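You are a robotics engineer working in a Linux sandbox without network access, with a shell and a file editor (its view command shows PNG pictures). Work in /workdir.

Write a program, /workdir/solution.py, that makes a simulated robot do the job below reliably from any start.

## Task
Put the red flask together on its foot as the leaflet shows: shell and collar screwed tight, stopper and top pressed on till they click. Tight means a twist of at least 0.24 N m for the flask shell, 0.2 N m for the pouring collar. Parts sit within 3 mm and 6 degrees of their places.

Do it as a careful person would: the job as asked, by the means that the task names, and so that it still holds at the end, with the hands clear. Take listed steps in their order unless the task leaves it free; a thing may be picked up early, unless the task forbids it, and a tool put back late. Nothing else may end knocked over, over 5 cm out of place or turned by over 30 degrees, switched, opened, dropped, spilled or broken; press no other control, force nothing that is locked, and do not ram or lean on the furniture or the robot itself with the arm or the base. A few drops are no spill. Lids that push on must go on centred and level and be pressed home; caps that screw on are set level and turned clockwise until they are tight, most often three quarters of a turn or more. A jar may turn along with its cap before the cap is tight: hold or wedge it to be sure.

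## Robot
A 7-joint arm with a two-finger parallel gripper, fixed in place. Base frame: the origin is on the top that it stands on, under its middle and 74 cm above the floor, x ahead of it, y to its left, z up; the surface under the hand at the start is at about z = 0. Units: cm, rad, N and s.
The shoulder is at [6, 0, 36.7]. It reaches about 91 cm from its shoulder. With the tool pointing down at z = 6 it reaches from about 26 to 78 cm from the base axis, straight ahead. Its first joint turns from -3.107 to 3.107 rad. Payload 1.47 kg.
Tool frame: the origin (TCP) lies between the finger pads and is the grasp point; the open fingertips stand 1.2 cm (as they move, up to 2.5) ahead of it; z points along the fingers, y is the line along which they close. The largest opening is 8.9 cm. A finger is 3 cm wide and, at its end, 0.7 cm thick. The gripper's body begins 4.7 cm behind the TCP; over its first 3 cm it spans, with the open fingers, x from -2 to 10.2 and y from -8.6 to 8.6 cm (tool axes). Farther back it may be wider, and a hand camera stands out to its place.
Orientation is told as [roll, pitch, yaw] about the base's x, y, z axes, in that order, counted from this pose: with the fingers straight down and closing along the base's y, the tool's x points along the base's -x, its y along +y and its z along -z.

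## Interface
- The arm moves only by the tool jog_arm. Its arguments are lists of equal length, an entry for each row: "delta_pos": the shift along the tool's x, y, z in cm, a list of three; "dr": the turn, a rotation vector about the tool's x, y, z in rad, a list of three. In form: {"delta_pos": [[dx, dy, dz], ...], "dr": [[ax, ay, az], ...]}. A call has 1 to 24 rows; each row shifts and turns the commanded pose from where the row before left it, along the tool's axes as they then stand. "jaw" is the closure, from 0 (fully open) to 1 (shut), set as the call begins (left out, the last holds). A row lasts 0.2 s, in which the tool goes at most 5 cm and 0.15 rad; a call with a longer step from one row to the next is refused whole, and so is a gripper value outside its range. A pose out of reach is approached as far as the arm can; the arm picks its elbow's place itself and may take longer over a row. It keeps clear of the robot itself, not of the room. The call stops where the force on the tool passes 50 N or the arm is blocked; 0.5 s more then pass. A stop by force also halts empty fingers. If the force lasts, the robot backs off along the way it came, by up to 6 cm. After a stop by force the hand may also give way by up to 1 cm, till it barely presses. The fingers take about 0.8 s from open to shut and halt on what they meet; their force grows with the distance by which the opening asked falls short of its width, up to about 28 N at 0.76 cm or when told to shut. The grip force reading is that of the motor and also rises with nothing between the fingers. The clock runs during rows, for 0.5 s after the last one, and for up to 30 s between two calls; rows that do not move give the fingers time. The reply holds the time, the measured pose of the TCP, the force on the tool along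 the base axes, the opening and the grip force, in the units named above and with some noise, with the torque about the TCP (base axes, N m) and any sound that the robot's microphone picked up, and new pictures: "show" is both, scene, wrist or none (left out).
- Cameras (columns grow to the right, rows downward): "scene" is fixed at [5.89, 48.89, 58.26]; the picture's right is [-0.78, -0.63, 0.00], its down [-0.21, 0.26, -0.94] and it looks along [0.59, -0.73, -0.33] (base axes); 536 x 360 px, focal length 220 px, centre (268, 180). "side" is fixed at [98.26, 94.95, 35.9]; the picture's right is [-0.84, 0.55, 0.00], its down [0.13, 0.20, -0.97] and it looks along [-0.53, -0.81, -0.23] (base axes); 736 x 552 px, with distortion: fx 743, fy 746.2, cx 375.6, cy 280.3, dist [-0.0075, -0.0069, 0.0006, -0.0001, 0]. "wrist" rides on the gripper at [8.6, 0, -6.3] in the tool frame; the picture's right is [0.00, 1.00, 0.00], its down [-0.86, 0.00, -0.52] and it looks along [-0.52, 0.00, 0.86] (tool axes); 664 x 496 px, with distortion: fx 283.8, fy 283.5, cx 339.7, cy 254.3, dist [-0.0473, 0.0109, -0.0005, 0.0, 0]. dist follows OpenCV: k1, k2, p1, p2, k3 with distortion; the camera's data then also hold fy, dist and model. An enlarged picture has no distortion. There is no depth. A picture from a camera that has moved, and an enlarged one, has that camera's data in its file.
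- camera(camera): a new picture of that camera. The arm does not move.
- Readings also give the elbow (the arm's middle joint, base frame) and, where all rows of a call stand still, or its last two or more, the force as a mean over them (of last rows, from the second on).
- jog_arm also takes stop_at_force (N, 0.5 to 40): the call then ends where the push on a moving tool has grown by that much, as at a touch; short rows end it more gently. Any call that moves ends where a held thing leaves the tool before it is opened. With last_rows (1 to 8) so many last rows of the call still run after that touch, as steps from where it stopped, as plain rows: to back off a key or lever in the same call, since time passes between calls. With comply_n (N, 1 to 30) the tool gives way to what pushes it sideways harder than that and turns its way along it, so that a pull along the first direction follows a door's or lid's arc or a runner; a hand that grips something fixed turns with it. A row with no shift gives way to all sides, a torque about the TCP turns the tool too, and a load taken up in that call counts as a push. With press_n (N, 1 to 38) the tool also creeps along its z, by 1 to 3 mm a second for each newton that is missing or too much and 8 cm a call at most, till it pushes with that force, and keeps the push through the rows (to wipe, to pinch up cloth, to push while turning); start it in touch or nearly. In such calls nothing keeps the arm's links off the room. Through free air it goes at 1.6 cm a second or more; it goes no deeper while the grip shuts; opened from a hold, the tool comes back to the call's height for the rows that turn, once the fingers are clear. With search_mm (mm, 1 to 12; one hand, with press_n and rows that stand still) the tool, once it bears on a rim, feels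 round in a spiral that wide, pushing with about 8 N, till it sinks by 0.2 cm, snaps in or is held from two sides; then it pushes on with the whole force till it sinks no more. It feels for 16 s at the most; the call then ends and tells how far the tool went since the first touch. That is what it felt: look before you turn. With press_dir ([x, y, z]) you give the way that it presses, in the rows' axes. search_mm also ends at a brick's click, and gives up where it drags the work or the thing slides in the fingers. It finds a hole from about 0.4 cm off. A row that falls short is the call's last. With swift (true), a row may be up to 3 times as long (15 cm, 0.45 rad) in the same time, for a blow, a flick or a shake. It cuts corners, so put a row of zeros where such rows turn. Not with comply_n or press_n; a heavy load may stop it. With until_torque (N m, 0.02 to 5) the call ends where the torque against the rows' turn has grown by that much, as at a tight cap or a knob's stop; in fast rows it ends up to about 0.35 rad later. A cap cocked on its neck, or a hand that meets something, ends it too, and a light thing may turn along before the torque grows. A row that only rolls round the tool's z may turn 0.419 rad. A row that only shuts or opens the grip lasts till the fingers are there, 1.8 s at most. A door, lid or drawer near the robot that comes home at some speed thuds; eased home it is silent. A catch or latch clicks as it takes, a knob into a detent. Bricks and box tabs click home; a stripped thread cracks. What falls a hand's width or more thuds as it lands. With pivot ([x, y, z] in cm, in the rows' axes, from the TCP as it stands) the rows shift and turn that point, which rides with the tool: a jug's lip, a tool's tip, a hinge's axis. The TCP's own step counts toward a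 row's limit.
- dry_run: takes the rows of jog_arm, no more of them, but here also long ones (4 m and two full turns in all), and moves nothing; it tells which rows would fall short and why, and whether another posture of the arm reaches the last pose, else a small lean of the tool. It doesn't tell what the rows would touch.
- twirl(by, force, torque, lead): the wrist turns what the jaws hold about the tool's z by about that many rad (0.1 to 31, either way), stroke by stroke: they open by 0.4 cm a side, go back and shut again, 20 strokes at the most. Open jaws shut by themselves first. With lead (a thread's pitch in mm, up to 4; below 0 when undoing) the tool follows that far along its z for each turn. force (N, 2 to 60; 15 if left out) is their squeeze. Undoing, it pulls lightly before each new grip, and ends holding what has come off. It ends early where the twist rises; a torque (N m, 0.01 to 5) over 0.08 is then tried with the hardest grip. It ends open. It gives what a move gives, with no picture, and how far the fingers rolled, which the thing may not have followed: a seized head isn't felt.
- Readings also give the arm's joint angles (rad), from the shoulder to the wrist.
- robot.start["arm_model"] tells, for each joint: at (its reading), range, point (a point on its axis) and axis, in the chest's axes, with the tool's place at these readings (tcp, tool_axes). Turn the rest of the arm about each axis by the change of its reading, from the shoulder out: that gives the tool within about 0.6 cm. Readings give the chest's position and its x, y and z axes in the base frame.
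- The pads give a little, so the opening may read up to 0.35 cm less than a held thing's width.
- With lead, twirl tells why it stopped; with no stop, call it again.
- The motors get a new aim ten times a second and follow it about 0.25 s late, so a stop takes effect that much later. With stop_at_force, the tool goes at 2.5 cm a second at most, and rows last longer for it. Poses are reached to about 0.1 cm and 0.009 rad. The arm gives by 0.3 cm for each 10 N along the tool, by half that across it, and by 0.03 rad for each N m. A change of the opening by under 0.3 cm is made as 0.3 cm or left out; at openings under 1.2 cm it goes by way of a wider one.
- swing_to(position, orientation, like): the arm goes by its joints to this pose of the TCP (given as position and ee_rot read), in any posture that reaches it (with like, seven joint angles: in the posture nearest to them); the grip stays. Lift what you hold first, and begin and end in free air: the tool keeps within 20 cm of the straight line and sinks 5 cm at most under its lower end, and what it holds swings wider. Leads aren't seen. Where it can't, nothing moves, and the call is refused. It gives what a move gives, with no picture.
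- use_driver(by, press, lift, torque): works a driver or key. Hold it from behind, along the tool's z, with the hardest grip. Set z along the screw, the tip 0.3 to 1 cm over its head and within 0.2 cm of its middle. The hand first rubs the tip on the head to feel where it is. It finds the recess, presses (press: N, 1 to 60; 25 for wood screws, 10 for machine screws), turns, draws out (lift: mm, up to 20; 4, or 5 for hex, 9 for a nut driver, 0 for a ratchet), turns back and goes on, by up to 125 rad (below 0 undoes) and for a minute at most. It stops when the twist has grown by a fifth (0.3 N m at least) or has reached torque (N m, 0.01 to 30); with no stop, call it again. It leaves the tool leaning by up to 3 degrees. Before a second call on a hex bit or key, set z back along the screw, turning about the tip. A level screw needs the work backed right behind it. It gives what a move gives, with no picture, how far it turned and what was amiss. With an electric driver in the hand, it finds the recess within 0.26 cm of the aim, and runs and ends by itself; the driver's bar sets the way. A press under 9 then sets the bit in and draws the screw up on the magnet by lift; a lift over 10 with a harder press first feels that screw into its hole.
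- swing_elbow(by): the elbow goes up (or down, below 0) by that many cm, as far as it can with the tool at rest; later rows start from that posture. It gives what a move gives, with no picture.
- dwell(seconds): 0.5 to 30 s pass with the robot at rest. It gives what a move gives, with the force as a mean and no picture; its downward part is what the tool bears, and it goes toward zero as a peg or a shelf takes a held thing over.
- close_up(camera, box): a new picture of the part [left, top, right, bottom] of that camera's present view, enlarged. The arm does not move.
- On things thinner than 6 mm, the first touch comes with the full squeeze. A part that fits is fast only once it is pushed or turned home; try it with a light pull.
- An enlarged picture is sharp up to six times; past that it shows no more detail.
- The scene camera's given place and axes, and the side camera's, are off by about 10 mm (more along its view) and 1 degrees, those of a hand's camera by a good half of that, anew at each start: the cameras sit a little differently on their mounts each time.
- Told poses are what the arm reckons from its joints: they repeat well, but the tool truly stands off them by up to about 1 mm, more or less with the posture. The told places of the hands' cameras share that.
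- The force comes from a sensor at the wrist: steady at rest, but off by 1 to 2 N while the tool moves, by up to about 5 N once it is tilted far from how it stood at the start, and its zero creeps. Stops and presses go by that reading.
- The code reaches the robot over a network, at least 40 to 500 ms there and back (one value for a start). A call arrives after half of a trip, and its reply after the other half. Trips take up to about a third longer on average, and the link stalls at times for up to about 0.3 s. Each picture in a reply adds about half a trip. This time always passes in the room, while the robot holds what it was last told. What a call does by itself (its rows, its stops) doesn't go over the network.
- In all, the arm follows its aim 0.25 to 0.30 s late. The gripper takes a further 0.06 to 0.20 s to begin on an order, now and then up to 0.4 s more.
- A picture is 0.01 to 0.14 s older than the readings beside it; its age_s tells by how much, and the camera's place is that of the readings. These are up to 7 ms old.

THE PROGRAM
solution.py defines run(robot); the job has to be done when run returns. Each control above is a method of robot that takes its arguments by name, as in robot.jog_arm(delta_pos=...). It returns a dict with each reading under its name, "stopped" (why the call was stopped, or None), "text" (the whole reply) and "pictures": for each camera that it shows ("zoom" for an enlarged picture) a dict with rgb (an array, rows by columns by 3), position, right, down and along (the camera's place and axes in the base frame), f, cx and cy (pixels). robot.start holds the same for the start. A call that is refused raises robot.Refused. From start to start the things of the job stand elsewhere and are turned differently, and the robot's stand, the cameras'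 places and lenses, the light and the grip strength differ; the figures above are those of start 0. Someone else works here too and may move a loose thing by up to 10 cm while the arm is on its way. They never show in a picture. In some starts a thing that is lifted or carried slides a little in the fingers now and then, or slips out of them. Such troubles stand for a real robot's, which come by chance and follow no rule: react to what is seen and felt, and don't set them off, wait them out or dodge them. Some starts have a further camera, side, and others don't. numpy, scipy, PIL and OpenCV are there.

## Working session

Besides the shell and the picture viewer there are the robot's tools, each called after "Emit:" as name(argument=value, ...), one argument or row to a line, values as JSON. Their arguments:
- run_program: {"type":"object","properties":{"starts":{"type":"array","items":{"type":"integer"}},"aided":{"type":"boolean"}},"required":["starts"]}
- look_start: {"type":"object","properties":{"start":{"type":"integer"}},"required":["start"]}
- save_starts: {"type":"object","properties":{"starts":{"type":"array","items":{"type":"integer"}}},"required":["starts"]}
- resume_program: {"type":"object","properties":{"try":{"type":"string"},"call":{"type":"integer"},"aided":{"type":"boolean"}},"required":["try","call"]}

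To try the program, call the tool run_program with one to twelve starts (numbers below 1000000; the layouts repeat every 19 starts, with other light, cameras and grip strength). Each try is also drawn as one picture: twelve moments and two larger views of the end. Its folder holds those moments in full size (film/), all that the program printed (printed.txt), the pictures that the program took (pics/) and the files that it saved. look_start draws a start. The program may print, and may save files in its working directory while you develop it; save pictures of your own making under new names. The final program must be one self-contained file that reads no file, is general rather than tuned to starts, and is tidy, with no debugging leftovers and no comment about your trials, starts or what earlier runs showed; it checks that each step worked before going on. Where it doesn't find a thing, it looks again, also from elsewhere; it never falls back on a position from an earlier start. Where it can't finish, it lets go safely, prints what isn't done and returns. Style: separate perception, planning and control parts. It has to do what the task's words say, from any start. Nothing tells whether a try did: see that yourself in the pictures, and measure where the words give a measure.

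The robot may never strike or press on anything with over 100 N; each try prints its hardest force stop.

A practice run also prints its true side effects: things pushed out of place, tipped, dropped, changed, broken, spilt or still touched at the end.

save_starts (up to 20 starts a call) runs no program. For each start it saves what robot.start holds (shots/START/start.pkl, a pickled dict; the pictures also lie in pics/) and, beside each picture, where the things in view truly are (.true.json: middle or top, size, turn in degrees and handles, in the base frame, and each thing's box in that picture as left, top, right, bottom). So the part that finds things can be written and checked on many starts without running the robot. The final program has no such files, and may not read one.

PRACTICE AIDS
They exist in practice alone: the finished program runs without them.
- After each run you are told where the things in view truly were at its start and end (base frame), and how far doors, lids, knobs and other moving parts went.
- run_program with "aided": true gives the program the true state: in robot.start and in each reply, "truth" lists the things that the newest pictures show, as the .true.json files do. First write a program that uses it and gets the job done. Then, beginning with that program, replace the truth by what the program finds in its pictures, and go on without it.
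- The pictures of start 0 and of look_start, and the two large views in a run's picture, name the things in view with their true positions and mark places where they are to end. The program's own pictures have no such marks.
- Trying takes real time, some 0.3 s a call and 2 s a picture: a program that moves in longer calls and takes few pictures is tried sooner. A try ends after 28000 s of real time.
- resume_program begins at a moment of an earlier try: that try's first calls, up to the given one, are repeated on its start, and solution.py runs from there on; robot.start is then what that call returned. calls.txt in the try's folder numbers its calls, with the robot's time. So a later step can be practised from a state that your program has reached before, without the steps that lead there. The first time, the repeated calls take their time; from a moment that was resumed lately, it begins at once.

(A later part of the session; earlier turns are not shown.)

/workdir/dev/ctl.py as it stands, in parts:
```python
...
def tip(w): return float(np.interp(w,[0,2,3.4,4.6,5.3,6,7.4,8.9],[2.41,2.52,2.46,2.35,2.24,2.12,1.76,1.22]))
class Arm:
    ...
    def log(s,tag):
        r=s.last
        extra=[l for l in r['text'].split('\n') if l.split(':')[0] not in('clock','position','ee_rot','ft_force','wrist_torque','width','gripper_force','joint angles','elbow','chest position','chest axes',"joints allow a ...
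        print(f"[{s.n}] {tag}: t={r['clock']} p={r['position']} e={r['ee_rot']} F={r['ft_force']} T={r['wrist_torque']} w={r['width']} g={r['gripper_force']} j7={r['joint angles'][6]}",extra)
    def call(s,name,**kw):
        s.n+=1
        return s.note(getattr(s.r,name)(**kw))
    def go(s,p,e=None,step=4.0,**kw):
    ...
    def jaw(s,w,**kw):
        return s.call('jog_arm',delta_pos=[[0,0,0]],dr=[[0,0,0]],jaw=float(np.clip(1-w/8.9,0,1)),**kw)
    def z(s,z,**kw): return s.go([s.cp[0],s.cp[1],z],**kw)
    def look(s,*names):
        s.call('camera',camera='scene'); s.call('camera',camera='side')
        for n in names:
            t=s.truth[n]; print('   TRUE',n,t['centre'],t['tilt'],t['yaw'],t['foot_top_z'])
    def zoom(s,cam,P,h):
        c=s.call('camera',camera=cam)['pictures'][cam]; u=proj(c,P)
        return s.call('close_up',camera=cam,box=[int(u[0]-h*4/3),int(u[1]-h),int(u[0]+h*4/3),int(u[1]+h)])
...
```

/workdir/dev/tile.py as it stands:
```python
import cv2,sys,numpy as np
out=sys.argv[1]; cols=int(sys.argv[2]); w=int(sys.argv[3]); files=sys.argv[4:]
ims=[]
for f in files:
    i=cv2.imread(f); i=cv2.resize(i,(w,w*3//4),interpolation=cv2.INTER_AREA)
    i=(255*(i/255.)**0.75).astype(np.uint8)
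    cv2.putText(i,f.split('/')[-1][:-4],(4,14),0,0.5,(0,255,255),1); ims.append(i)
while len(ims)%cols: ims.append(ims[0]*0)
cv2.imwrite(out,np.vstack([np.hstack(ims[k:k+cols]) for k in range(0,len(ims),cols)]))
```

```bash
cd /workdir && cut -c1-200 runs/007_start3/printed.txt | head -32; python3 dev/tile.py pics/t1.png 3 560 $(ls runs/007_start3/pics/*zoom.png | tail -n +3 | head -9)
```

```text
[4] at rubber cushion: t=6.3 p=[60.94, 25.19, 5.92] e=[-0.004, -0.003, -0.787] F=[0.0, -0.2, 0.0] T=[0.03, 0.0, 0.0] w=6.59 g=0.1 j7=-1.974 []
[5] close 4.30: t=7.6 p=[60.94, 25.19, 5.97] e=[-0.004, -0.003, -0.787] F=[0.1, -0.2, 0.5] T=[0.04, 0.03, 0.0] w=4.35 g=1.2 j7=-1.974 ['mean force: [0.03, -0.14, 0.27]']
[6] lift: t=9.2 p=[60.96, 25.16, 6.94] e=[-0.004, -0.003, -0.787] F=[0.5, 0.1, -0.5] T=[-0.01, 0.07, 0.0] w=4.35 g=1.5 j7=-1.99 []
[7] lift: t=10.3 p=[60.95, 25.2, 8.91] e=[-0.004, -0.003, -0.787] F=[0.2, -0.2, -0.3] T=[0.03, 0.04, 0.0] w=4.35 g=1.3 j7=-1.983 []
[10] up: t=12.8 p=[60.96, 25.25, 24.05] e=[-0.004, -0.003, -0.787] F=[0.2, 0.1, -0.1] T=[-0.02, 0.02, 0.0] w=4.35 g=1.5 j7=-1.953 []
[13] down: t=19.6 p=[56.09, 11.83, 6.92] e=[0.0, 0.0, -0.785] F=[-0.2, 0.0, 0.5] T=[0.0, 0.02, 0.0] w=4.35 g=1.4 j7=-2.227 ["stopped in row 13: the force on the tool changed by as much as was asked; t
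   TRUE rubber cushion [56.1, 11.8, 4.3] 0 -135.0 [3.4, 5.2]
[16] open: t=21.6 p=[56.09, 11.83, 6.91] e=[0.0, 0.0, -0.785] F=[0.2, 0.0, -0.3] T=[0.0, 0.03, 0.0] w=5.24 g=0.0 j7=-2.227 ['mean force: [0.06, -0.08, -0.02]']
   TRUE rubber cushion [56.1, 11.8, 3.8] 0 -135.0 [2.9, 4.7]
[23] at glass liner: t=29.6 p=[51.52, -1.33, 12.45] e=[0.0, 0.0, -0.787] F=[0.5, -0.1, 0.0] T=[0.02, 0.06, 0.0] w=7.56 g=0.0 j7=-2.501 []
[24] close 5.20: t=30.7 p=[51.49, -1.31, 12.46] e=[0.002, 0.0, -0.785] F=[0.5, 0.1, 0.3] T=[-0.01, 0.07, 0.0] w=5.48 g=18.7 j7=-2.501 ['mean force: [0.44, 0.03, 0.14]']
[25] lift: t=32.3 p=[51.51, -1.28, 13.48] e=[0.002, -0.002, -0.787] F=[0.3, 0.1, -1.2] T=[-0.01, 0.05, 0.0] w=5.48 g=18.6 j7=-2.487 []
[26] lift: t=33.2 p=[51.41, -1.31, 15.42] e=[0.0, 0.0, -0.787] F=[0.2, 0.2, -1.5] T=[-0.03, 0.03, 0.0] w=5.48 g=18.6 j7=-2.468 []
[29] up: t=35.4 p=[51.42, -1.28, 24.03] e=[0.0, 0.0, -0.785] F=[0.3, 0.1, -1.3] T=[-0.01, 0.05, 0.0] w=5.48 g=18.8 j7=-2.402 []
   TRUE glass liner [56.0, 11.8, 12.3] 1 -135.0 [5.4, 19.2]
[35] down: t=43.3 p=[56.08, 11.83, 13.45] e=[0.0, 0.0, -0.785] F=[0.0, -0.1, 0.5] T=[-0.03, 0.04, 0.0] w=5.48 g=18.7 j7=-2.204 ["stopped in row 13: the force on the tool changed by as much as was aske
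   TRUE glass liner [56.0, 11.8, 10.3] 1 -135.0 [3.4, 17.1]
[38] open: t=45.4 p=[56.08, 11.83, 13.44] e=[0.0, 0.0, -0.785] F=[0.4, 0.0, 0.1] T=[0.01, 0.07, 0.0] w=6.99 g=0.1 j7=-2.204 ['mean force: [0.32, -0.05, 0.15]']
   TRUE glass liner [56.1, 11.9, 10.2] 0 -135.0 [3.4, 17.1]
[45] at neck seal: t=54.1 p=[67.63, 31.2, 5.33] e=[-0.003, 0.0, -0.787] F=[0.0, 0.1, -0.3] T=[-0.02, 0.0, 0.01] w=6.48 g=0.1 j7=-1.913 []
[46] close 4.33: t=55.4 p=[67.6, 31.21, 5.41] e=[-0.002, 0.0, -0.787] F=[0.5, 0.4, -0.2] T=[-0.02, 0.0, 0.0] w=4.32 g=0.3 j7=-1.913 ['mean force: [0.45, 0.35, -0.24]']
[47] lift: t=57.0 p=[67.63, 31.2, 6.44] e=[-0.002, 0.0, -0.787] F=[0.1, 0.2, 0.0] T=[-0.03, 0.02, 0.0] w=4.32 g=0.8 j7=-1.932 []
[48] lift: t=58.1 p=[67.64, 31.2, 8.42] e=[0.0, 0.0, -0.786] F=[0.4, 0.1, 0.5] T=[-0.01, 0.05, 0.0] w=4.29 g=0.0 j7=-1.929 []
[51] up: t=60.8 p=[67.62, 31.18, 24.01] e=[-0.002, 0.0, -0.787] F=[0.3, -0.1, 0.0] T=[0.02, 0.05, 0.0] w=4.29 g=0.1 j7=-1.913 []
   TRUE neck seal [67.7, 31.2, 3.7] 0 -134.0 [3.4, 4.0]
[58] down: t=69.0 p=[56.13, 11.78, 17.71] e=[-0.002, 0.0, -0.785] F=[0.4, -0.2, 0.1] T=[0.03, 0.07, 0.0] w=4.35 g=1.7 j7=-2.175 ["stopped in row 15: the force on the tool changed by as much as was ask
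   TRUE neck seal [67.7, 31.2, 3.7] 0 -134.0 [3.4, 4.0]
   TRUE glass liner [56.1, 11.9, 10.2] 0 -135.0 [3.4, 17.1]
[63] open: t=72.1 p=[56.09, 11.86, 17.73] e=[-0.002, 0.0, -0.785] F=[0.3, -0.2, 0.0] T=[0.02, 0.05, 0.01] w=6.05 g=0.0 j7=-2.173 ['mean force: [0.3, -0.24, -0.02]']
   TRUE neck seal [67.7, 31.2, 3.7] 0 -134.0 [3.4, 4.0]
   TRUE glass liner [56.1, 11.9, 10.2] 0 -135.0 [3.4, 17.1]
[74] at flask shell: t=83.8 p=[43.71, -9.1, 17.73] e=[-0.004, 0.002, -0.785] F=[0.3, 0.1, 0.1] T=[-0.01, 0.04, 0.01] w=6.64 g=0.1 j7=-2.588 []
```

View /workdir/pics/t1.png

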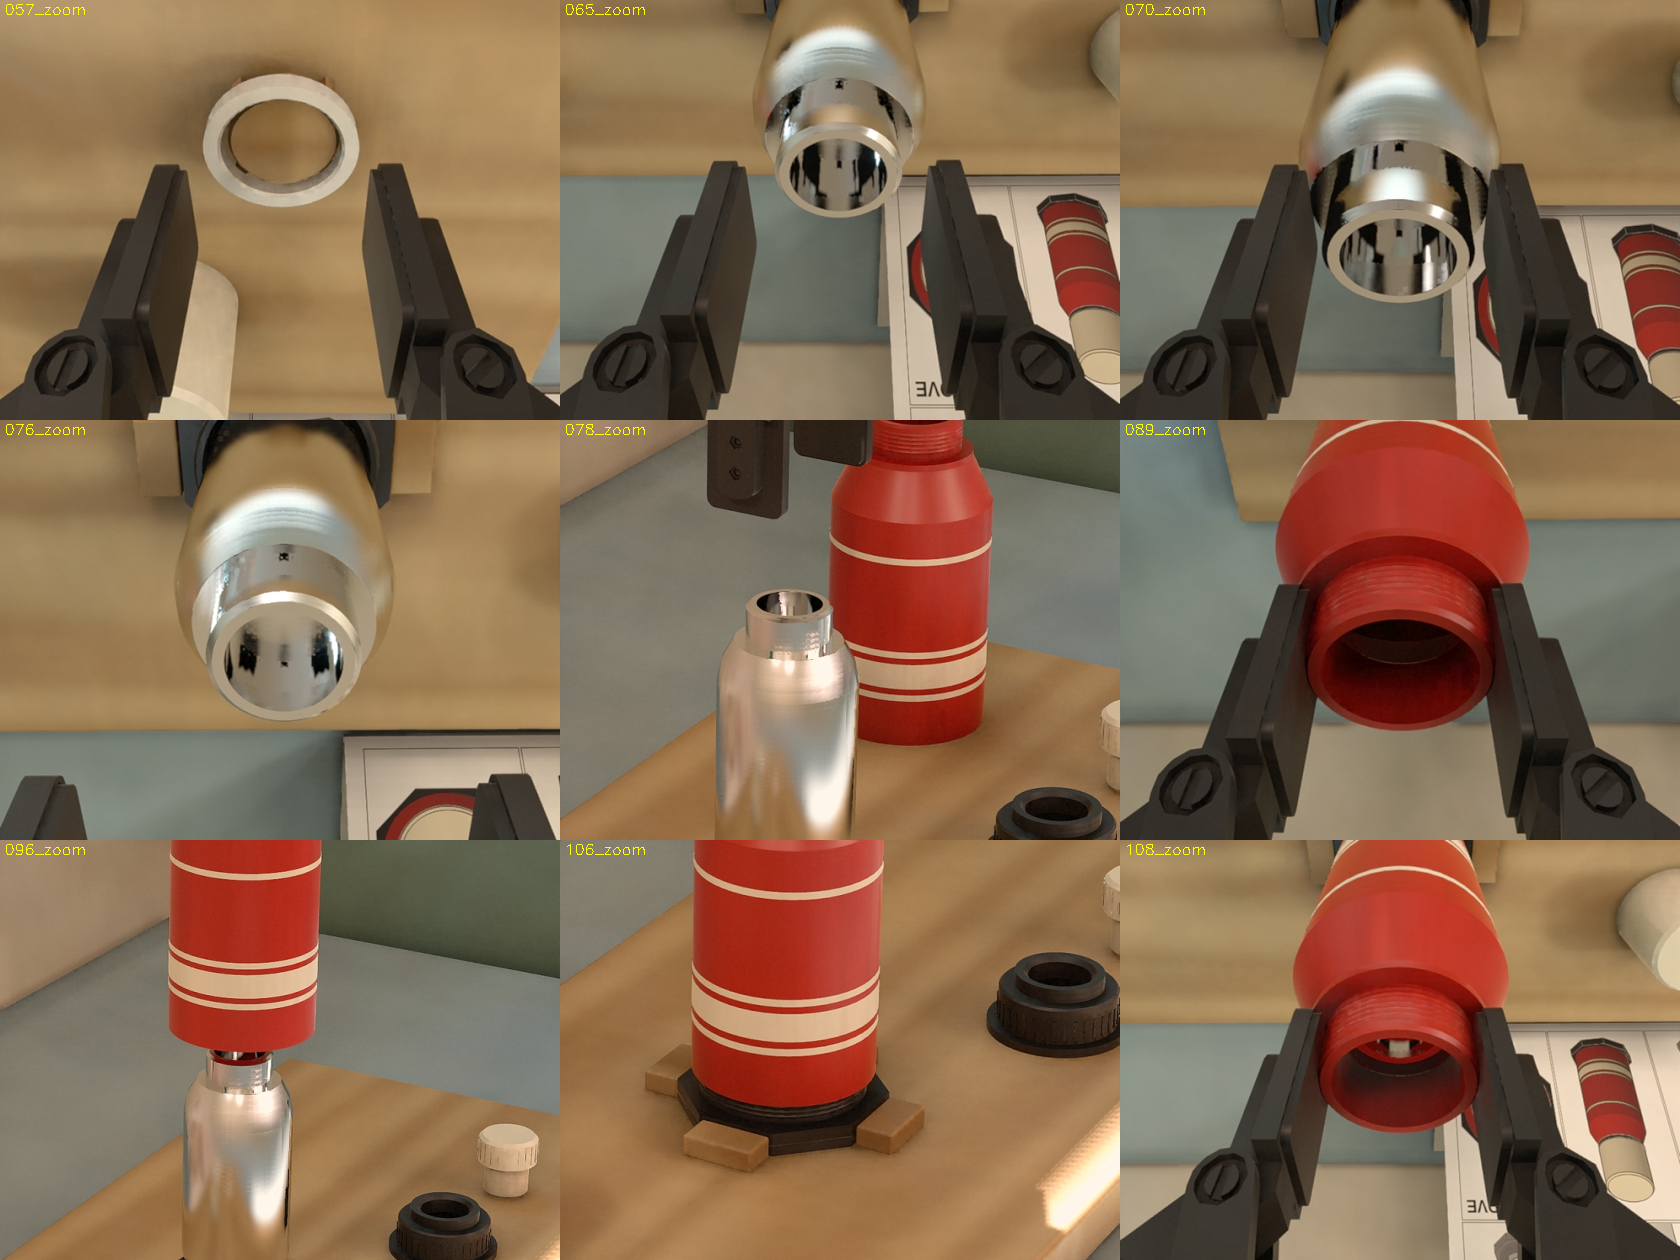

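```bash
cd /workdir && cat dev/ctl.py > solution.py; cat >> solution.py <<'EOF'
def run(robot):
    a=Arm(robot)
    P=np.array(a.truth['neck seal']['centre']); P[1]+=0.04;P[0]-=0.02
    def tz():
        a.call('camera',camera='wrist'); t=a.truth['neck seal']; return t['centre'],t['tilt']
    a.go([P[0],P[1],24],[0,0,-0.785]); a.jaw(5.4)
    a.go([P[0],P[1],9])
    for yaw,w,zt in ((-0.785,4.38,2.7),(-0.785,4.25,2.7),(-0.785,4.15,2.7),(-0.785,4.0,2.7),(0,4.3,3.2),(0,4.1,3.5),(-0.785,4.25,3.5)):
        a.go([P[0],P[1],9],[0,0,yaw]); a.go([P[0],P[1],zt+2.4]); a.jaw(w); a.log(f'--- yaw {yaw} w {w} zt {zt}')
        for k in range(4):
            a.z(a.cp[2]+0.3,step=0.1); print('    ',a.last['position'],a.last['ft_force'],a.last['width'],a.last['gripper_force'],tz())
        a.zoom('wrist',P,70)
        a.z(zt+2.4,step=0.2,stop_at_force=2); a.jaw(5.4); print('   back',tz())
EOF
```

```text
(no output)
```

Emit:
run_program(
  starts=[3],
  aided=true,
)

```text
start 3: the program ran to its end; ended at 118 s after 115 calls; force stops 0; side effects: none; picture: runs/008_start3/film.png
truly, at the start (base frame, cm): rubber cushion middle [61.0, 25.2, 3.3], turned -135.0 degrees; glass liner middle [51.5, -1.3, 9.3], turned -135.0 degrees; neck seal middle [67.7, 31.2, 3.7], turned -135.0 degrees; flask shell middle [43.7, -9.1, 9.8], turned -135.0 degrees; pouring collar middle [42.6, 7.6, 3.7], turned -135.0 degrees; flask stopper middle [36.3, 1.2, 4.2], turned -135.0 degrees; flask top middle [70.9, 21.0, 4.8], turned -135.0 degrees; flask foot middle [56.1, 11.8, 3.5], turned -135.0 degrees; flask board middle [56.1, 11.8, 1.8], turned -135.0 degrees
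truly, at the end (base frame, cm): rubber cushion middle [61.0, 25.2, 3.3], turned -135.0 degrees; glass liner middle [51.5, -1.3, 9.3], turned -135.0 degrees; neck seal middle [67.4, 30.9, 3.5], turned -138.0 degrees; flask shell middle [43.7, -9.1, 9.8], turned -135.0 degrees; pouring collar middle [42.6, 7.5, 3.7], turned -135.0 degrees; flask stopper middle [36.3, 1.2, 4.2], turned -135.0 degrees; flask top middle [70.9, 21.0, 4.8], turned -135.0 degrees; flask foot middle [56.1, 11.8, 3.5], turned -135.0 degrees; flask board middle [56.1, 11.8, 1.8], turned -135.0 degrees; flask leaflet middle [90.9, 10.7, 13.3], turned -135.0 degrees
3, 0.33, -0.03] w=4.32 g=5.7 j7=-1.923 ['mean force: [-5.86, -3.79, 3.96]']
     [67.61, 31.23, 5.46] [0.1, -0.7, 0.6] 4.13 0.8 ([67.4, 30.9, 3.5], 21)
     [67.61, 31.28, 5.79] [0.2, 0.0, 0.0] 4.13 0.1 ([67.4, 30.9, 3.5], 21)
     [67.6, 31.28, 6.02] [0.0, 0.1, -0.2] 4.13 0.0 ([67.4, 30.9, 3.5], 21)
     [67.61, 31.25, 6.35] [0.4, 0.2, -0.3] 4.13 0.0 ([67.4, 30.9, 3.5], 21)
   back ([67.4, 30.9, 3.5], 21)
[54] --- yaw -0.785 w 4.0 zt 2.7: t=55.9 p=[67.38, 30.96, 5.17] e=[-0.014, 0.0, -0.786] F=[-8.7, -6.1, 6.6] T=[-0.27, 0.32, 0.01] w=4.32 g=9.8 j7=-1.916 ['mean force: [-6.77, -4.62, 5.27]']
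     [67.46, 31.01, 5.34] [-2.8, -2.0, 1.3] 4.05 3.3 ([67.4, 30.9, 3.5], 21)
     [67.61, 31.15, 5.55] [0.3, -0.3, -0.2] 3.89 0.2 ([67.4, 30.9, 3.5], 21)
     [67.62, 31.14, 5.76] [0.3, 0.1, -0.1] 3.89 0.1 ([67.4, 30.9, 3.5], 21)
     [67.71, 31.2, 6.23] [0.1, 0.0, -0.2] 3.89 0.0 ([67.4, 30.9, 3.5], 21)
   back ([67.4, 30.9, 3.5], 21)
[70] --- yaw 0 w 4.3 zt 3.2: t=72.7 p=[67.7, 31.1, 5.64] e=[-0.005, 0.0, -0.002] F=[0.5, -2.6, 0.3] T=[-0.06, 0.0, 0.0] w=4.35 g=0.6 j7=-2.625 ['mean force: [0.38, -1.59, 0.27]']
     [67.61, 31.23, 5.85] [0.3, -0.1, 0.0] 4.32 0.1 ([67.4, 30.9, 3.5], 21)
     [67.64, 31.19, 6.21] [0.3, 0.0, -0.2] 4.32 0.1 ([67.4, 30.9, 3.5], 21)
     [67.61, 31.19, 6.55] [0.5, -0.1, -0.2] 4.32 0.0 ([67.4, 30.9, 3.5], 21)
     [67.62, 31.18, 6.72] [0.5, -0.2, -0.3] 4.32 0.0 ([67.4, 30.9, 3.5], 21)
   back ([67.4, 30.9, 3.5], 21)
[86] --- yaw 0 w 4.1 zt 3.5: t=89.8 p=[67.69, 31.17, 5.92] e=[-0.002, 0.002, -0.002] F=[0.2, 0.2, -0.3] T=[-0.02, 0.03, 0.0] w=4.13 g=0.0 j7=-2.62 ['mean force: [0.37, 0.05, -0.1]']
     [67.71, 31.19, 6.17] [0.4, -0.1, -0.1] 4.13 0.0 ([67.4, 30.9, 3.5], 21)
     [67.7, 31.18, 6.52] [0.5, -0.1, -0.2] 4.13 0.1 ([67.4, 30.9, 3.5], 21)
     [67.69, 31.21, 6.84] [0.5, -0.1, -0.1] 4.13 0.0 ([67.4, 30.9, 3.5], 21)
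     [67.66, 31.18, 7.15] [0.5, 0.1, -0.3] 4.13 0.1 ([67.4, 30.9, 3.5], 21)
   back ([67.4, 30.9, 3.5], 21)
[102] --- yaw -0.785 w 4.25 zt 3.5: t=107.0 p=[67.68, 31.23, 5.96] e=[-0.006, 0.002, -0.785] F=[0.5, 0.0, -0.2] T=[0.0, 0.07, 0.0] w=4.21 g=0.0 j7=-1.888 ['mean force: [0.38, 0.1, -0.15]']
     [67.67, 31.26, 6.19] [0.4, 0.0, -0.4] 4.21 0.0 ([67.4, 30.9, 3.5], 21)
     [67.67, 31.22, 6.51] [0.4, -0.1, -0.2] 4.21 0.1 ([67.4, 30.9, 3.5], 21)
     [67.63, 31.22, 6.84] [0.2, 0.1, -0.3] 4.21 0.2 ([67.4, 30.9, 3.5], 21)
     [67.63, 31.22, 7.14] [0.2, 0.0, -0.2] 4.21 0.1 ([67.4, 30.9, 3.5], 21)
   back ([67.4, 30.9, 3.5], 21)
```

```bash
cd /workdir && D=$(ls -d runs/* | tail -1); cut -c1-200 $D/printed.txt; python3 dev/tile.py pics/t1.png 4 420 $(ls $D/pics/*zoom.png)
```

```text
[6] --- yaw -0.785 w 4.38 zt 2.7: t=8.4 p=[67.67, 31.25, 5.14] e=[0.0, -0.002, -0.784] F=[-0.2, 0.1, -0.1] T=[-0.02, -0.03, 0.0] w=4.4 g=0.5 j7=-1.922 ['mean force: [-0.01, 0.01, -0.18]']
     [67.63, 31.27, 5.35] [0.1, -0.2, -0.3] 4.43 0.7 ([67.7, 31.2, 3.9], 0)
     [67.63, 31.26, 5.66] [0.1, -0.1, -0.5] 4.43 0.6 ([67.7, 31.2, 4.2], 0)
     [67.64, 31.27, 6.01] [0.0, 0.1, -0.3] 4.43 0.3 ([67.7, 31.2, 4.5], 0)
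     [67.63, 31.27, 6.32] [0.1, 0.0, -0.5] 4.43 0.4 ([67.7, 31.2, 4.9], 0)
   back ([67.7, 31.2, 3.7], 0)
[22] --- yaw -0.785 w 4.25 zt 2.7: t=23.7 p=[67.56, 31.25, 5.11] e=[0.0, -0.002, -0.784] F=[0.7, 0.6, 0.6] T=[-0.03, 0.06, 0.0] w=4.29 g=1.6 j7=-1.915 ['mean force: [1.0, 0.49, -0.14]']
     [67.67, 31.3, 5.46] [0.2, -0.1, -0.3] 4.24 0.7 ([67.7, 31.2, 3.7], 0)
     [67.68, 31.31, 5.75] [0.1, -0.4, 0.7] 4.24 1.2 ([67.7, 31.2, 3.7], 0)
     [67.59, 31.24, 6.0] [0.3, -0.1, -0.6] 4.29 0.9 ([67.7, 31.2, 3.7], 0)
     [67.61, 31.24, 6.29] [0.4, 0.1, -0.3] 4.21 0.1 ([67.6, 31.1, 3.8], 4)
   back ([67.4, 30.9, 3.5], 21)
[38] --- yaw -0.785 w 4.15 zt 2.7: t=39.5 p=[67.38, 31.01, 5.2] e=[-0.016, 0.0, -0.786] F=[-7.8, -5.1, 5.2] T=[-0.23, 0.33, -0.03] w=4.32 g=5.7 j7=-1.923 ['mean force: [-5.86, -3.79, 3.96]']
     [67.61, 31.23, 5.46] [0.1, -0.7, 0.6] 4.13 0.8 ([67.4, 30.9, 3.5], 21)
     [67.61, 31.28, 5.79] [0.2, 0.0, 0.0] 4.13 0.1 ([67.4, 30.9, 3.5], 21)
     [67.6, 31.28, 6.02] [0.0, 0.1, -0.2] 4.13 0.0 ([67.4, 30.9, 3.5], 21)
     [67.61, 31.25, 6.35] [0.4, 0.2, -0.3] 4.13 0.0 ([67.4, 30.9, 3.5], 21)
   back ([67.4, 30.9, 3.5], 21)
[54] --- yaw -0.785 w 4.0 zt 2.7: t=55.9 p=[67.38, 30.96, 5.17] e=[-0.014, 0.0, -0.786] F=[-8.7, -6.1, 6.6] T=[-0.27, 0.32, 0.01] w=4.32 g=9.8 j7=-1.916 ['mean force: [-6.77, -4.62, 5.27]']
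     [67.46, 31.01, 5.34] [-2.8, -2.0, 1.3] 4.05 3.3 ([67.4, 30.9, 3.5], 21)
     [67.61, 31.15, 5.55] [0.3, -0.3, -0.2] 3.89 0.2 ([67.4, 30.9, 3.5], 21)
     [67.62, 31.14, 5.76] [0.3, 0.1, -0.1] 3.89 0.1 ([67.4, 30.9, 3.5], 21)
     [67.71, 31.2, 6.23] [0.1, 0.0, -0.2] 3.89 0.0 ([67.4, 30.9, 3.5], 21)
   back ([67.4, 30.9, 3.5], 21)
[70] --- yaw 0 w 4.3 zt 3.2: t=72.7 p=[67.7, 31.1, 5.64] e=[-0.005, 0.0, -0.002] F=[0.5, -2.6, 0.3] T=[-0.06, 0.0, 0.0] w=4.35 g=0.6 j7=-2.625 ['mean force: [0.38, -1.59, 0.27]']
     [67.61, 31.23, 5.85] [0.3, -0.1, 0.0] 4.32 0.1 ([67.4, 30.9, 3.5], 21)
     [67.64, 31.19, 6.21] [0.3, 0.0, -0.2] 4.32 0.1 ([67.4, 30.9, 3.5], 21)
     [67.61, 31.19, 6.55] [0.5, -0.1, -0.2] 4.32 0.0 ([67.4, 30.9, 3.5], 21)
     [67.62, 31.18, 6.72] [0.5, -0.2, -0.3] 4.32 0.0 ([67.4, 30.9, 3.5], 21)
   back ([67.4, 30.9, 3.5], 21)
[86] --- yaw 0 w 4.1 zt 3.5: t=89.8 p=[67.69, 31.17, 5.92] e=[-0.002, 0.002, -0.002] F=[0.2, 0.2, -0.3] T=[-0.02, 0.03, 0.0] w=4.13 g=0.0 j7=-2.62 ['mean force: [0.37, 0.05, -0.1]']
     [67.71, 31.19, 6.17] [0.4, -0.1, -0.1] 4.13 0.0 ([67.4, 30.9, 3.5], 21)
     [67.7, 31.18, 6.52] [0.5, -0.1, -0.2] 4.13 0.1 ([67.4, 30.9, 3.5], 21)
     [67.69, 31.21, 6.84] [0.5, -0.1, -0.1] 4.13 0.0 ([67.4, 30.9, 3.5], 21)
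     [67.66, 31.18, 7.15] [0.5, 0.1, -0.3] 4.13 0.1 ([67.4, 30.9, 3.5], 21)
   back ([67.4, 30.9, 3.5], 21)
[102] --- yaw -0.785 w 4.25 zt 3.5: t=107.0 p=[67.68, 31.23, 5.96] e=[-0.006, 0.002, -0.785] F=[0.5, 0.0, -0.2] T=[0.0, 0.07, 0.0] w=4.21 g=0.0 j7=-1.888 ['mean force: [0.38, 0.1, -0.15]']
     [67.67, 31.26, 6.19] [0.4, 0.0, -0.4] 4.21 0.0 ([67.4, 30.9, 3.5], 21)
     [67.67, 31.22, 6.51] [0.4, -0.1, -0.2] 4.21 0.1 ([67.4, 30.9, 3.5], 21)
     [67.63, 31.22, 6.84] [0.2, 0.1, -0.3] 4.21 0.2 ([67.4, 30.9, 3.5], 21)
     [67.63, 31.22, 7.14] [0.2, 0.0, -0.2] 4.21 0.1 ([67.4, 30.9, 3.5], 21)
   back ([67.4, 30.9, 3.5], 21)
```

```bash
cd /workdir && cat dev/ctl.py > solution.py; cat >> solution.py <<'EOF'
E=[0,0,-0.785]
def mf(a):
    r=a.call('dwell',seconds=0.6); return np.array(r['mean force'])
def pick(a,n,w,ztip,ws,H):
    P=a.truth[n]['centre']
    a.z(H); a.go([P[0],P[1],H],E); a.jaw(min(8.9,w+1.5))
    a.go([P[0],P[1],ztip+tip(w)],E); a.log('at '+n)
    for x in ws:
        a.jaw(x); a.log('close %.2f'%x)
    a.z(a.cp[2]+1,step=0.25); a.log('lift')
    a.z(H); a.log('up')
def run(robot):
    a=Arm(robot)
    F=np.array(a.truth['flask foot']['centre'])
    pick(a,'rubber cushion',4.6,3.6,[4.3],24)
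    a.go([F[0],F[1],24]); a.go([F[0],F[1],8],E); 
    a.z(6,step=0.2,stop_at_force=3); a.log('down')
    a.jaw(5.3); a.z(10)
    pick(a,'glass liner',5.6,10.2,[5.2],24)
    a.z(20); a.go([F[0],F[1],20]); a.go([F[0],F[1],15.5],E)
    a.z(12,step=0.2,stop_at_force=4); a.log('down')
    a.jaw(7); a.z(24); a.look('glass liner')
    P=np.array(a.truth['neck seal']['centre'])+[-0.02,0.04,0]
    a.go([P[0],P[1],24]); a.jaw(5.2); a.z(5.15)
    f0=mf(a); print(a.last.keys())
    for k in range(6):
        a.jaw(4.41); a.log('close')
        if 4.36<a.last['width']<4.46: break
        a.jaw(5.0)
    for k in range(6):
        fy=(mf(a)-f0)@a.R[:,1]; a.log('fy %.2f'%fy)
        if abs(fy)<0.15: break
        a.go(a.cp+a.R[:,1]*np.sign(fy)*0.05)
    a.z(a.cp[2]+0.7,step=0.1); a.look('neck seal'); a.z(24); a.log('up')
    a.go([F[0],F[1],24]); a.go([F[0],F[1],19.5],E); a.look('neck seal'); a.log('over')
    a.zoom('wrist',a.p+[0,0,-2],120)
    a.z(18.2,step=0.1,stop_at_force=2); a.log('down'); a.look('neck seal','glass liner')
    a.zoom('wrist',a.p+[0,0,-2],120)
    a.jaw(5.2); a.log('open'); a.z(24); a.look('neck seal','glass liner')
    a.zoom('wrist',[F[0],F[1],16],80); a.zoom('side',[F[0],F[1],16],46)
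    a.jaw(3.7); a.z(20); a.z(17,step=0.2,stop_at_force=3); a.log('push'); a.look('neck seal','glass liner'); a.z(24)
    pick(a,'flask shell',4.6,15.6,[0],34)
    a.go([F[0],F[1],34]); a.look('flask shell'); a.log('over')
    a.z(21,step=0.5,stop_at_force=3); a.log('down'); a.look('flask shell','neck seal','glass liner')
    a.z(17,step=0.2,stop_at_force=4); a.log('down'); a.look('flask shell','neck seal','glass liner')
    for k in range(8):
        a.call('jog_arm',delta_pos=[[0,0,0]]*3,dr=[[0,0,0.2]]*3,press_n=5,until_torque=0.3); a.log('turn'); a.look('flask shell')
EOF
```

```text
(no output)
```

Emit:
run_program(
  starts=[3],
  aided=true,
)

```text
start 3: the program ran to its end; ended at 120 s after 103 calls; force stops 0; side effects: fk shell is still touched; picture: runs/009_start3/film.png
truly, at the start (base frame, cm): rubber cushion middle [61.0, 25.2, 3.3], turned -135.0 degrees; glass liner middle [51.5, -1.3, 9.3], turned -135.0 degrees; neck seal middle [67.7, 31.2, 3.7], turned -135.0 degrees; flask shell middle [43.7, -9.1, 9.8], turned -135.0 degrees; pouring collar middle [42.6, 7.6, 3.7], turned -135.0 degrees; flask stopper middle [36.3, 1.2, 4.2], turned -135.0 degrees; flask top middle [70.9, 21.0, 4.8], turned -135.0 degrees; flask foot middle [56.1, 11.8, 3.5], turned -135.0 degrees; flask board middle [56.1, 11.8, 1.8], turned -135.0 degrees
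truly, at the end (base frame, cm): glass liner middle [56.0, 11.8, 10.2], turned -144.0 degrees; neck seal middle [56.1, 11.8, 16.7], turned -148.0 degrees; flask shell middle [56.1, 11.8, 11.5], turned -50.0 degrees; pouring collar middle [42.6, 7.6, 3.7], turned -135.0 degrees; flask stopper middle [36.3, 1.2, 4.2], turned -135.0 degrees; flask top middle [70.9, 21.0, 4.8], turned -135.0 degrees; flask foot middle [56.1, 11.8, 3.5], turned -137.0 degrees; flask board middle [56.1, 11.8, 1.8], turned -135.0 degrees; flask leaflet middle [90.9, 10.7, 13.3], turned -135.0 degrees
 flask shell [56.0, 11.8, 25.9] 0 -135.0 [18.4, 33.3]
[72] over: t=91.3 p=[56.03, 11.77, 34.03] e=[0.0, 0.0, -0.787] F=[0.6, -0.3, -1.2] T=[0.04, 0.09, 0.0] w=4.29 g=27.8 j7=-2.136 []
[74] down: t=99.4 p=[56.11, 11.77, 20.97] e=[0.0, 0.0, -0.787] F=[0.3, -0.1, -0.6] T=[0.01, 0.04, 0.01] w=4.29 g=27.1 j7=-2.161 []
   TRUE flask shell [56.1, 11.8, 12.8] 0 -135.0 [5.4, 20.2]
   TRUE neck seal [56.2, 11.8, 17.1] 0 -135.0 [16.8, 17.4]
   TRUE glass liner [56.1, 11.8, 10.2] 0 -135.0 [3.4, 17.1]
[77] down: t=102.4 p=[56.16, 11.8, 20.02] e=[0.0, 0.0, -0.785] F=[0.5, -0.1, 0.0] T=[0.0, 0.06, 0.0] w=4.29 g=28.0 j7=-2.162 ["stopped in row 8: the force on the tool changed by as much as was asked; the commanded pose now lies on the row's line, as far along as the tool got"]
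   TRUE flask shell [56.1, 11.8, 11.9] 0 -135.0 [4.4, 19.3]
   TRUE neck seal [56.2, 11.8, 17.1] 0 -135.0 [16.8, 17.4]
   TRUE glass liner [56.1, 11.8, 10.2] 0 -135.0 [3.4, 17.1]
[80] turn: t=104.6 p=[56.14, 11.8, 19.87] e=[-0.004, -0.002, -1.384] F=[-1.2, -0.5, 4.1] T=[-0.02, 0.15, 0.07] w=4.29 g=27.9 j7=-1.587 []
   TRUE flask shell [56.1, 11.8, 11.7] 0 -169.0 [4.3, 19.1]
[83] turn: t=106.8 p=[56.14, 11.78, 19.86] e=[-0.005, -0.004, -1.985] F=[-1.5, -0.1, 3.4] T=[-0.03, 0.18, 0.05] w=4.29 g=27.6 j7=-1.011 []
   TRUE flask shell [56.1, 11.8, 11.7] 0 156.0 [4.3, 19.1]
[86] turn: t=108.9 p=[56.11, 11.83, 19.83] e=[-0.002, -0.003, -2.585] F=[-1.4, -0.2, 3.9] T=[-0.06, 0.12, 0.06] w=4.29 g=27.9 j7=-0.435 []
   TRUE flask shell [56.1, 11.8, 11.7] 0 122.0 [4.2, 19.1]
[89] turn: t=111.1 p=[56.06, 11.82, 19.79] e=[0.0, -0.002, 3.098] F=[-2.2, 0.2, 4.1] T=[0.05, 0.16, 0.07] w=4.29 g=28.1 j7=0.138 []
   TRUE flask shell [56.1, 11.8, 11.6] 0 87.0 [4.2, 19.1]
[92] turn: t=113.2 p=[56.1, 11.89, 19.78] e=[0.003, -0.002, 2.498] F=[-1.5, -0.2, 3.7] T=[-0.09, 0.15, 0.06] w=4.29 g=27.3 j7=0.712 []
   TRUE flask shell [56.1, 11.8, 11.6] 0 53.0 [4.2, 19.0]
[95] turn: t=115.4 p=[56.13, 11.92, 19.75] e=[0.005, 0.0, 1.899] F=[-1.6, 0.6, 3.7] T=[0.0, 0.18, 0.06] w=4.29 g=28.1 j7=1.276 []
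   TRUE flask shell [56.1, 11.8, 11.6] 0 19.0 [4.2, 19.0]
[98] turn: t=117.5 p=[56.1, 11.93, 19.67] e=[0.002, 0.003, 1.297] F=[-0.5, 1.3, 3.5] T=[0.16, 0.2, 0.06] w=4.29 g=27.5 j7=1.84 []
   TRUE flask shell [56.1, 11.8, 11.5] 0 -16.0 [4.1, 19.0]
[101] turn: t=119.6 p=[56.14, 11.88, 19.64] e=[0.002, -0.002, 0.696] F=[-0.2, 0.6, 3.5] T=[-0.04, 0.16, 0.05] w=4.29 g=27.5 j7=2.389 []
   TRUE flask shell [56.1, 11.8, 11.5] 0 -50.0 [4.1, 18.9]
```

```bash
cd /workdir && D=$(ls -d runs/* | tail -1); cut -c1-330 $D/printed.txt | tail -n +11; python3 dev/tile.py pics/t1.png 4 420 $(ls $D/pics/*zoom.png)
```

```text
   TRUE glass liner [56.1, 11.8, 10.2] 0 -135.0 [3.4, 17.1]
dict_keys(['stopped', 'text', 'clock', 'position', 'ee_rot', 'ft_force', 'mean force', 'wrist_torque', 'width', 'gripper_force', 'joint angles', 'elbow', 'chest position', 'chest axes', 'truth', 'pictures'])
[32] close: t=48.8 p=[67.7, 31.25, 5.15] e=[-0.002, 0.0, -0.785] F=[0.3, 0.0, 0.1] T=[0.01, 0.05, 0.0] w=4.43 g=0.5 j7=-1.915 ['mean force: [0.25, -0.01, 0.13]']
[33] fy 0.03: t=50.1 p=[67.7, 31.25, 5.15] e=[-0.002, 0.0, -0.785] F=[0.1, -0.1, 0.0] T=[0.01, 0.03, 0.0] w=4.43 g=0.7 j7=-1.915 ['mean force: [0.25, -0.02, 0.13]']
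   TRUE neck seal [67.7, 31.2, 4.4] 0 -135.0 [4.1, 4.7]
[37] up: t=55.9 p=[67.7, 31.27, 23.95] e=[-0.002, 0.0, -0.785] F=[0.5, -0.1, -0.1] T=[0.02, 0.08, 0.0] w=4.43 g=0.8 j7=-1.913 []
   TRUE neck seal [56.1, 11.8, 18.0] 0 -135.0 [17.7, 18.3]
[41] over: t=59.8 p=[56.09, 11.84, 19.55] e=[-0.002, 0.0, -0.785] F=[0.2, -0.3, 0.2] T=[0.05, 0.01, 0.0] w=4.43 g=0.0 j7=-2.171 []
[44] down: t=64.6 p=[56.11, 11.85, 18.59] e=[-0.003, 0.0, -0.785] F=[0.1, 0.2, -0.2] T=[-0.02, 0.02, 0.0] w=4.43 g=0.9 j7=-2.173 ["stopped in row 13: the force on the tool changed by as much as was asked; the commanded pose now lies on the row's line, as far along as the tool got"]
   TRUE neck seal [56.2, 11.8, 17.2] 0 -135.0 [16.9, 17.6]
   TRUE glass liner [56.1, 11.8, 10.2] 0 -135.0 [3.4, 17.1]
[49] open: t=67.6 p=[56.14, 11.86, 18.62] e=[-0.002, 0.0, -0.785] F=[0.2, 0.0, 0.2] T=[0.0, 0.03, 0.0] w=5.21 g=0.1 j7=-2.173 ['mean force: [0.21, 0.05, 0.2]']
   TRUE neck seal [56.1, 11.8, 17.1] 0 -135.0 [16.8, 17.4]
   TRUE glass liner [56.1, 11.8, 10.2] 0 -135.0 [3.4, 17.1]
[59] push: t=74.9 p=[56.17, 11.86, 19.82] e=[-0.002, 0.0, -0.785] F=[0.3, -0.2, 0.6] T=[0.04, 0.03, 0.0] w=3.73 g=0.2 j7=-2.164 ["stopped in row 4: the force on the tool changed by as much as was asked; the commanded pose now lies on the row's line, as far along as the tool got"]
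   TRUE neck seal [56.2, 11.8, 17.1] 0 -135.0 [16.8, 17.4]
   TRUE glass liner [56.1, 11.8, 10.2] 0 -135.0 [3.4, 17.1]
[66] at flask shell: t=83.3 p=[43.77, -9.09, 17.95] e=[-0.002, 0.002, -0.785] F=[0.3, 0.0, -0.1] T=[0.01, 0.05, 0.0] w=6.13 g=0.0 j7=-2.588 []
[67] close 0.00: t=85.2 p=[43.73, -9.1, 17.98] e=[0.0, 0.0, -0.785] F=[0.1, 0.0, 0.3] T=[0.02, 0.06, 0.0] w=4.29 g=28.0 j7=-2.588 ['mean force: [0.16, -0.15, 0.49]']
[68] lift: t=86.8 p=[43.75, -9.05, 18.92] e=[0.0, 0.0, -0.785] F=[0.4, 0.2, -1.1] T=[-0.03, 0.06, 0.0] w=4.29 g=27.6 j7=-2.574 []
[69] up: t=88.3 p=[43.68, -9.03, 33.95] e=[-0.002, 0.0, -0.785] F=[0.7, 0.0, -1.2] T=[0.01, 0.1, 0.0] w=4.29 g=27.6 j7=-2.498 []
   TRUE flask shell [56.0, 11.8, 25.9] 0 -135.0 [18.4, 33.3]
[72] over: t=91.3 p=[56.03, 11.77, 34.03] e=[0.0, 0.0, -0.787] F=[0.6, -0.3, -1.2] T=[0.04, 0.09, 0.0] w=4.29 g=27.8 j7=-2.136 []
[74] down: t=99.4 p=[56.11, 11.77, 20.97] e=[0.0, 0.0, -0.787] F=[0.3, -0.1, -0.6] T=[0.01, 0.04, 0.01] w=4.29 g=27.1 j7=-2.161 []
   TRUE flask shell [56.1, 11.8, 12.8] 0 -135.0 [5.4, 20.2]
   TRUE neck seal [56.2, 11.8, 17.1] 0 -135.0 [16.8, 17.4]
   TRUE glass liner [56.1, 11.8, 10.2] 0 -135.0 [3.4, 17.1]
[77] down: t=102.4 p=[56.16, 11.8, 20.02] e=[0.0, 0.0, -0.785] F=[0.5, -0.1, 0.0] T=[0.0, 0.06, 0.0] w=4.29 g=28.0 j7=-2.162 ["stopped in row 8: the force on the tool changed by as much as was asked; the commanded pose now lies on the row's line, as far along as the tool got"]
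   TRUE flask shell [56.1, 11.8, 11.9] 0 -135.0 [4.4, 19.3]
   TRUE neck seal [56.2, 11.8, 17.1] 0 -135.0 [16.8, 17.4]
   TRUE glass liner [56.1, 11.8, 10.2] 0 -135.0 [3.4, 17.1]
[80] turn: t=104.6 p=[56.14, 11.8, 19.87] e=[-0.004, -0.002, -1.384] F=[-1.2, -0.5, 4.1] T=[-0.02, 0.15, 0.07] w=4.29 g=27.9 j7=-1.587 []
   TRUE flask shell [56.1, 11.8, 11.7] 0 -169.0 [4.3, 19.1]
[83] turn: t=106.8 p=[56.14, 11.78, 19.86] e=[-0.005, -0.004, -1.985] F=[-1.5, -0.1, 3.4] T=[-0.03, 0.18, 0.05] w=4.29 g=27.6 j7=-1.011 []
   TRUE flask shell [56.1, 11.8, 11.7] 0 156.0 [4.3, 19.1]
[86] turn: t=108.9 p=[56.11, 11.83, 19.83] e=[-0.002, -0.003, -2.585] F=[-1.4, -0.2, 3.9] T=[-0.06, 0.12, 0.06] w=4.29 g=27.9 j7=-0.435 []
   TRUE flask shell [56.1, 11.8, 11.7] 0 122.0 [4.2, 19.1]
[89] turn: t=111.1 p=[56.06, 11.82, 19.79] e=[0.0, -0.002, 3.098] F=[-2.2, 0.2, 4.1] T=[0.05, 0.16, 0.07] w=4.29 g=28.1 j7=0.138 []
   TRUE flask shell [56.1, 11.8, 11.6] 0 87.0 [4.2, 19.1]
[92] turn: t=113.2 p=[56.1, 11.89, 19.78] e=[0.003, -0.002, 2.498] F=[-1.5, -0.2, 3.7] T=[-0.09, 0.15, 0.06] w=4.29 g=27.3 j7=0.712 []
   TRUE flask shell [56.1, 11.8, 11.6] 0 53.0 [4.2, 19.0]
[95] turn: t=115.4 p=[56.13, 11.92, 19.75] e=[0.005, 0.0, 1.899] F=[-1.6, 0.6, 3.7] T=[0.0, 0.18, 0.06] w=4.29 g=28.1 j7=1.276 []
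   TRUE flask shell [56.1, 11.8, 11.6] 0 19.0 [4.2, 19.0]
[98] turn: t=117.5 p=[56.1, 11.93, 19.67] e=[0.002, 0.003, 1.297] F=[-0.5, 1.3, 3.5] T=[0.16, 0.2, 0.06] w=4.29 g=27.5 j7=1.84 []
   TRUE flask shell [56.1, 11.8, 11.5] 0 -16.0 [4.1, 19.0]
[101] turn: t=119.6 p=[56.14, 11.88, 19.64] e=[0.002, -0.002, 0.696] F=[-0.2, 0.6, 3.5] T=[-0.04, 0.16, 0.05] w=4.29 g=27.5 j7=2.389 []
   TRUE flask shell [56.1, 11.8, 11.5] 0 -50.0 [4.1, 18.9]
```

```bash
cd /workdir && sed -n 44,60p runs/009_start3/calls.txt | tr '\n' ';'; cat dev/ctl.py > solution.py; cat >> solution.py <<'EOF'
E=[0,0,-0.785]
def run(robot):
    a=Arm(robot); a.log('start'); a.look('neck seal')
    F=np.array([56.08,11.82,3.5])
    for k in range(8):
        a.z(a.cp[2]+0.1 if False else a.cp[2]-0.1); a.log('push'); a.look('neck seal')
    a.zoom('side',[F[0],F[1],16],46)
    a.z(17.5,step=0.2,stop_at_force=12); a.log('push'); a.look('neck seal','glass liner')
    a.zoom('side',[F[0],F[1],16],46)
    a.jaw(5); a.z(24);  a.look('neck seal','glass liner');a.zoom('side',[F[0],F[1],16],46);a.zoom('wrist',[F[0],F[1],16],70)
EOF
```

```text
44 64.6 s jog_arm;45 64.8 s camera;46 65.2 s camera;47 65.5 s camera;48 65.9 s close_up;49 67.6 s jog_arm;50 68.7 s jog_arm;51 69.0 s camera;52 69.3 s camera;53 69.7 s camera;54 70.1 s close_up;55 70.4 s camera;56 70.8 s close_up;57 72.3 s jog_arm;58 73.4 s jog_arm;59 74.9 s jog_arm;60 75.1 s camera;
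```

Emit:
resume_program(
  try="runs/009_start3",
  call=59,
  aided=true,
)

```text
start 3: the program ran to its end; ended at 99 s after 41 calls; force stops 0; side effects: none; picture: runs/010_start3/film.png
truly, at the start (base frame, cm): rubber cushion middle [61.0, 25.2, 3.3], turned -135.0 degrees; glass liner middle [51.5, -1.3, 9.3], turned -135.0 degrees; neck seal middle [67.7, 31.2, 3.7], turned -135.0 degrees; flask shell middle [43.7, -9.1, 9.8], turned -135.0 degrees; pouring collar middle [42.6, 7.6, 3.7], turned -135.0 degrees; flask stopper middle [36.3, 1.2, 4.2], turned -135.0 degrees; flask top middle [70.9, 21.0, 4.8], turned -135.0 degrees; flask foot middle [56.1, 11.8, 3.5], turned -135.0 degrees; flask board middle [56.1, 11.8, 1.8], turned -135.0 degrees
truly, at the end (base frame, cm): rubber cushion middle [56.2, 11.8, 3.8], turned -135.0 degrees; glass liner middle [56.3, 11.9, 10.2], turned -135.0 degrees; neck seal middle [56.5, 11.9, 15.9], turned -135.0 degrees; flask shell middle [43.7, -9.1, 9.8], turned -135.0 degrees; pouring collar middle [42.6, 7.6, 3.7], turned -135.0 degrees; flask stopper middle [36.3, 1.2, 4.2], turned -135.0 degrees; flask top middle [70.9, 21.0, 4.8], turned -135.0 degrees; flask foot middle [56.1, 11.8, 3.5], turned -135.0 degrees; flask board middle [56.1, 11.8, 1.8], turned -135.0 degrees; flask leaflet middle [90.9, 10.7, 13.3], turned -135.0 degrees
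[0] start: t=74.9 p=[56.15, 11.84, 19.82] e=[-0.002, 0.0, -0.785] F=[0.3, -0.2, 0.6] T=[0.04, 0.03, 0.0] w=3.73 g=0.5 j7=-2.164 ["stopped in row 4: the force on the tool changed by as much as was asked; the commanded pose now lies on the row's line, as far along as the tool got"]
   TRUE neck seal [56.2, 11.8, 17.1] 0 -135.0 [16.8, 17.4]
[3] push: t=76.5 p=[56.18, 11.85, 19.8] e=[0.0, 0.0, -0.785] F=[0.4, 0.1, 2.1] T=[0.04, 0.01, 0.0] w=3.73 g=0.4 j7=-2.166 []
   TRUE neck seal [56.2, 11.8, 17.1] 0 -135.0 [16.8, 17.4]
[6] push: t=78.2 p=[56.16, 11.8, 19.79] e=[0.0, 0.0, -0.785] F=[0.4, 0.1, 4.0] T=[0.02, 0.05, 0.0] w=3.73 g=0.1 j7=-2.166 []
   TRUE neck seal [56.2, 11.8, 17.1] 0 -135.0 [16.8, 17.4]
[9] push: t=79.9 p=[56.18, 11.87, 19.78] e=[0.0, -0.002, -0.785] F=[0.1, -0.2, 5.4] T=[0.01, 0.05, 0.01] w=3.73 g=0.4 j7=-2.164 []
   TRUE neck seal [56.3, 11.8, 17.1] 0 -135.0 [16.8, 17.4]
[12] push: t=81.5 p=[56.19, 11.81, 19.77] e=[0.0, -0.002, -0.785] F=[0.2, -0.2, 5.5] T=[0.03, 0.06, 0.0] w=3.73 g=0.6 j7=-2.166 []
   TRUE neck seal [56.3, 11.8, 17.1] 0 -135.0 [16.8, 17.4]
[15] push: t=83.2 p=[56.17, 11.84, 19.7] e=[0.002, -0.002, -0.785] F=[0.0, -0.1, 7.2] T=[-0.02, 0.08, 0.0] w=3.73 g=0.6 j7=-2.166 []
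   TRUE neck seal [56.3, 11.8, 17.0] 0 -135.0 [16.7, 17.3]
[18] push: t=84.9 p=[56.22, 11.87, 19.7] e=[0.002, -0.004, -0.785] F=[-0.1, -0.3, 8.3] T=[-0.03, 0.09, 0.01] w=3.75 g=0.5 j7=-2.164 []
   TRUE neck seal [56.3, 11.8, 17.0] 0 -135.0 [16.7, 17.3]
[21] push: t=86.5 p=[56.29, 11.92, 19.68] e=[0.004, -0.004, -0.785] F=[-0.1, -0.3, 9.5] T=[-0.01, 0.1, 0.0] w=3.75 g=0.6 j7=-2.164 []
   TRUE neck seal [56.4, 11.8, 17.0] 0 -135.0 [16.7, 17.3]
[24] push: t=88.3 p=[56.33, 11.91, 19.67] e=[0.005, -0.003, -0.785] F=[-0.1, -0.1, 10.6] T=[-0.01, 0.11, 0.01] w=3.75 g=1.4 j7=-2.166 []
   TRUE neck seal [56.4, 11.8, 17.0] 0 -135.0 [16.7, 17.3]
[29] push: t=92.1 p=[56.48, 11.93, 18.55] e=[0.012, -0.003, -0.783] F=[-0.7, 0.0, 15.9] T=[-0.06, 0.11, 0.01] w=3.81 g=2.9 j7=-2.175 []
   TRUE neck seal [56.6, 11.9, 15.9] 1 -135.0 [15.5, 16.2]
   TRUE glass liner [56.4, 11.9, 10.2] 0 -135.0 [3.3, 17.1]
   TRUE neck seal [56.5, 11.9, 15.9] 0 -135.0 [15.6, 16.2]
   TRUE glass liner [56.3, 11.9, 10.2] 0 -135.0 [3.4, 17.1]
```

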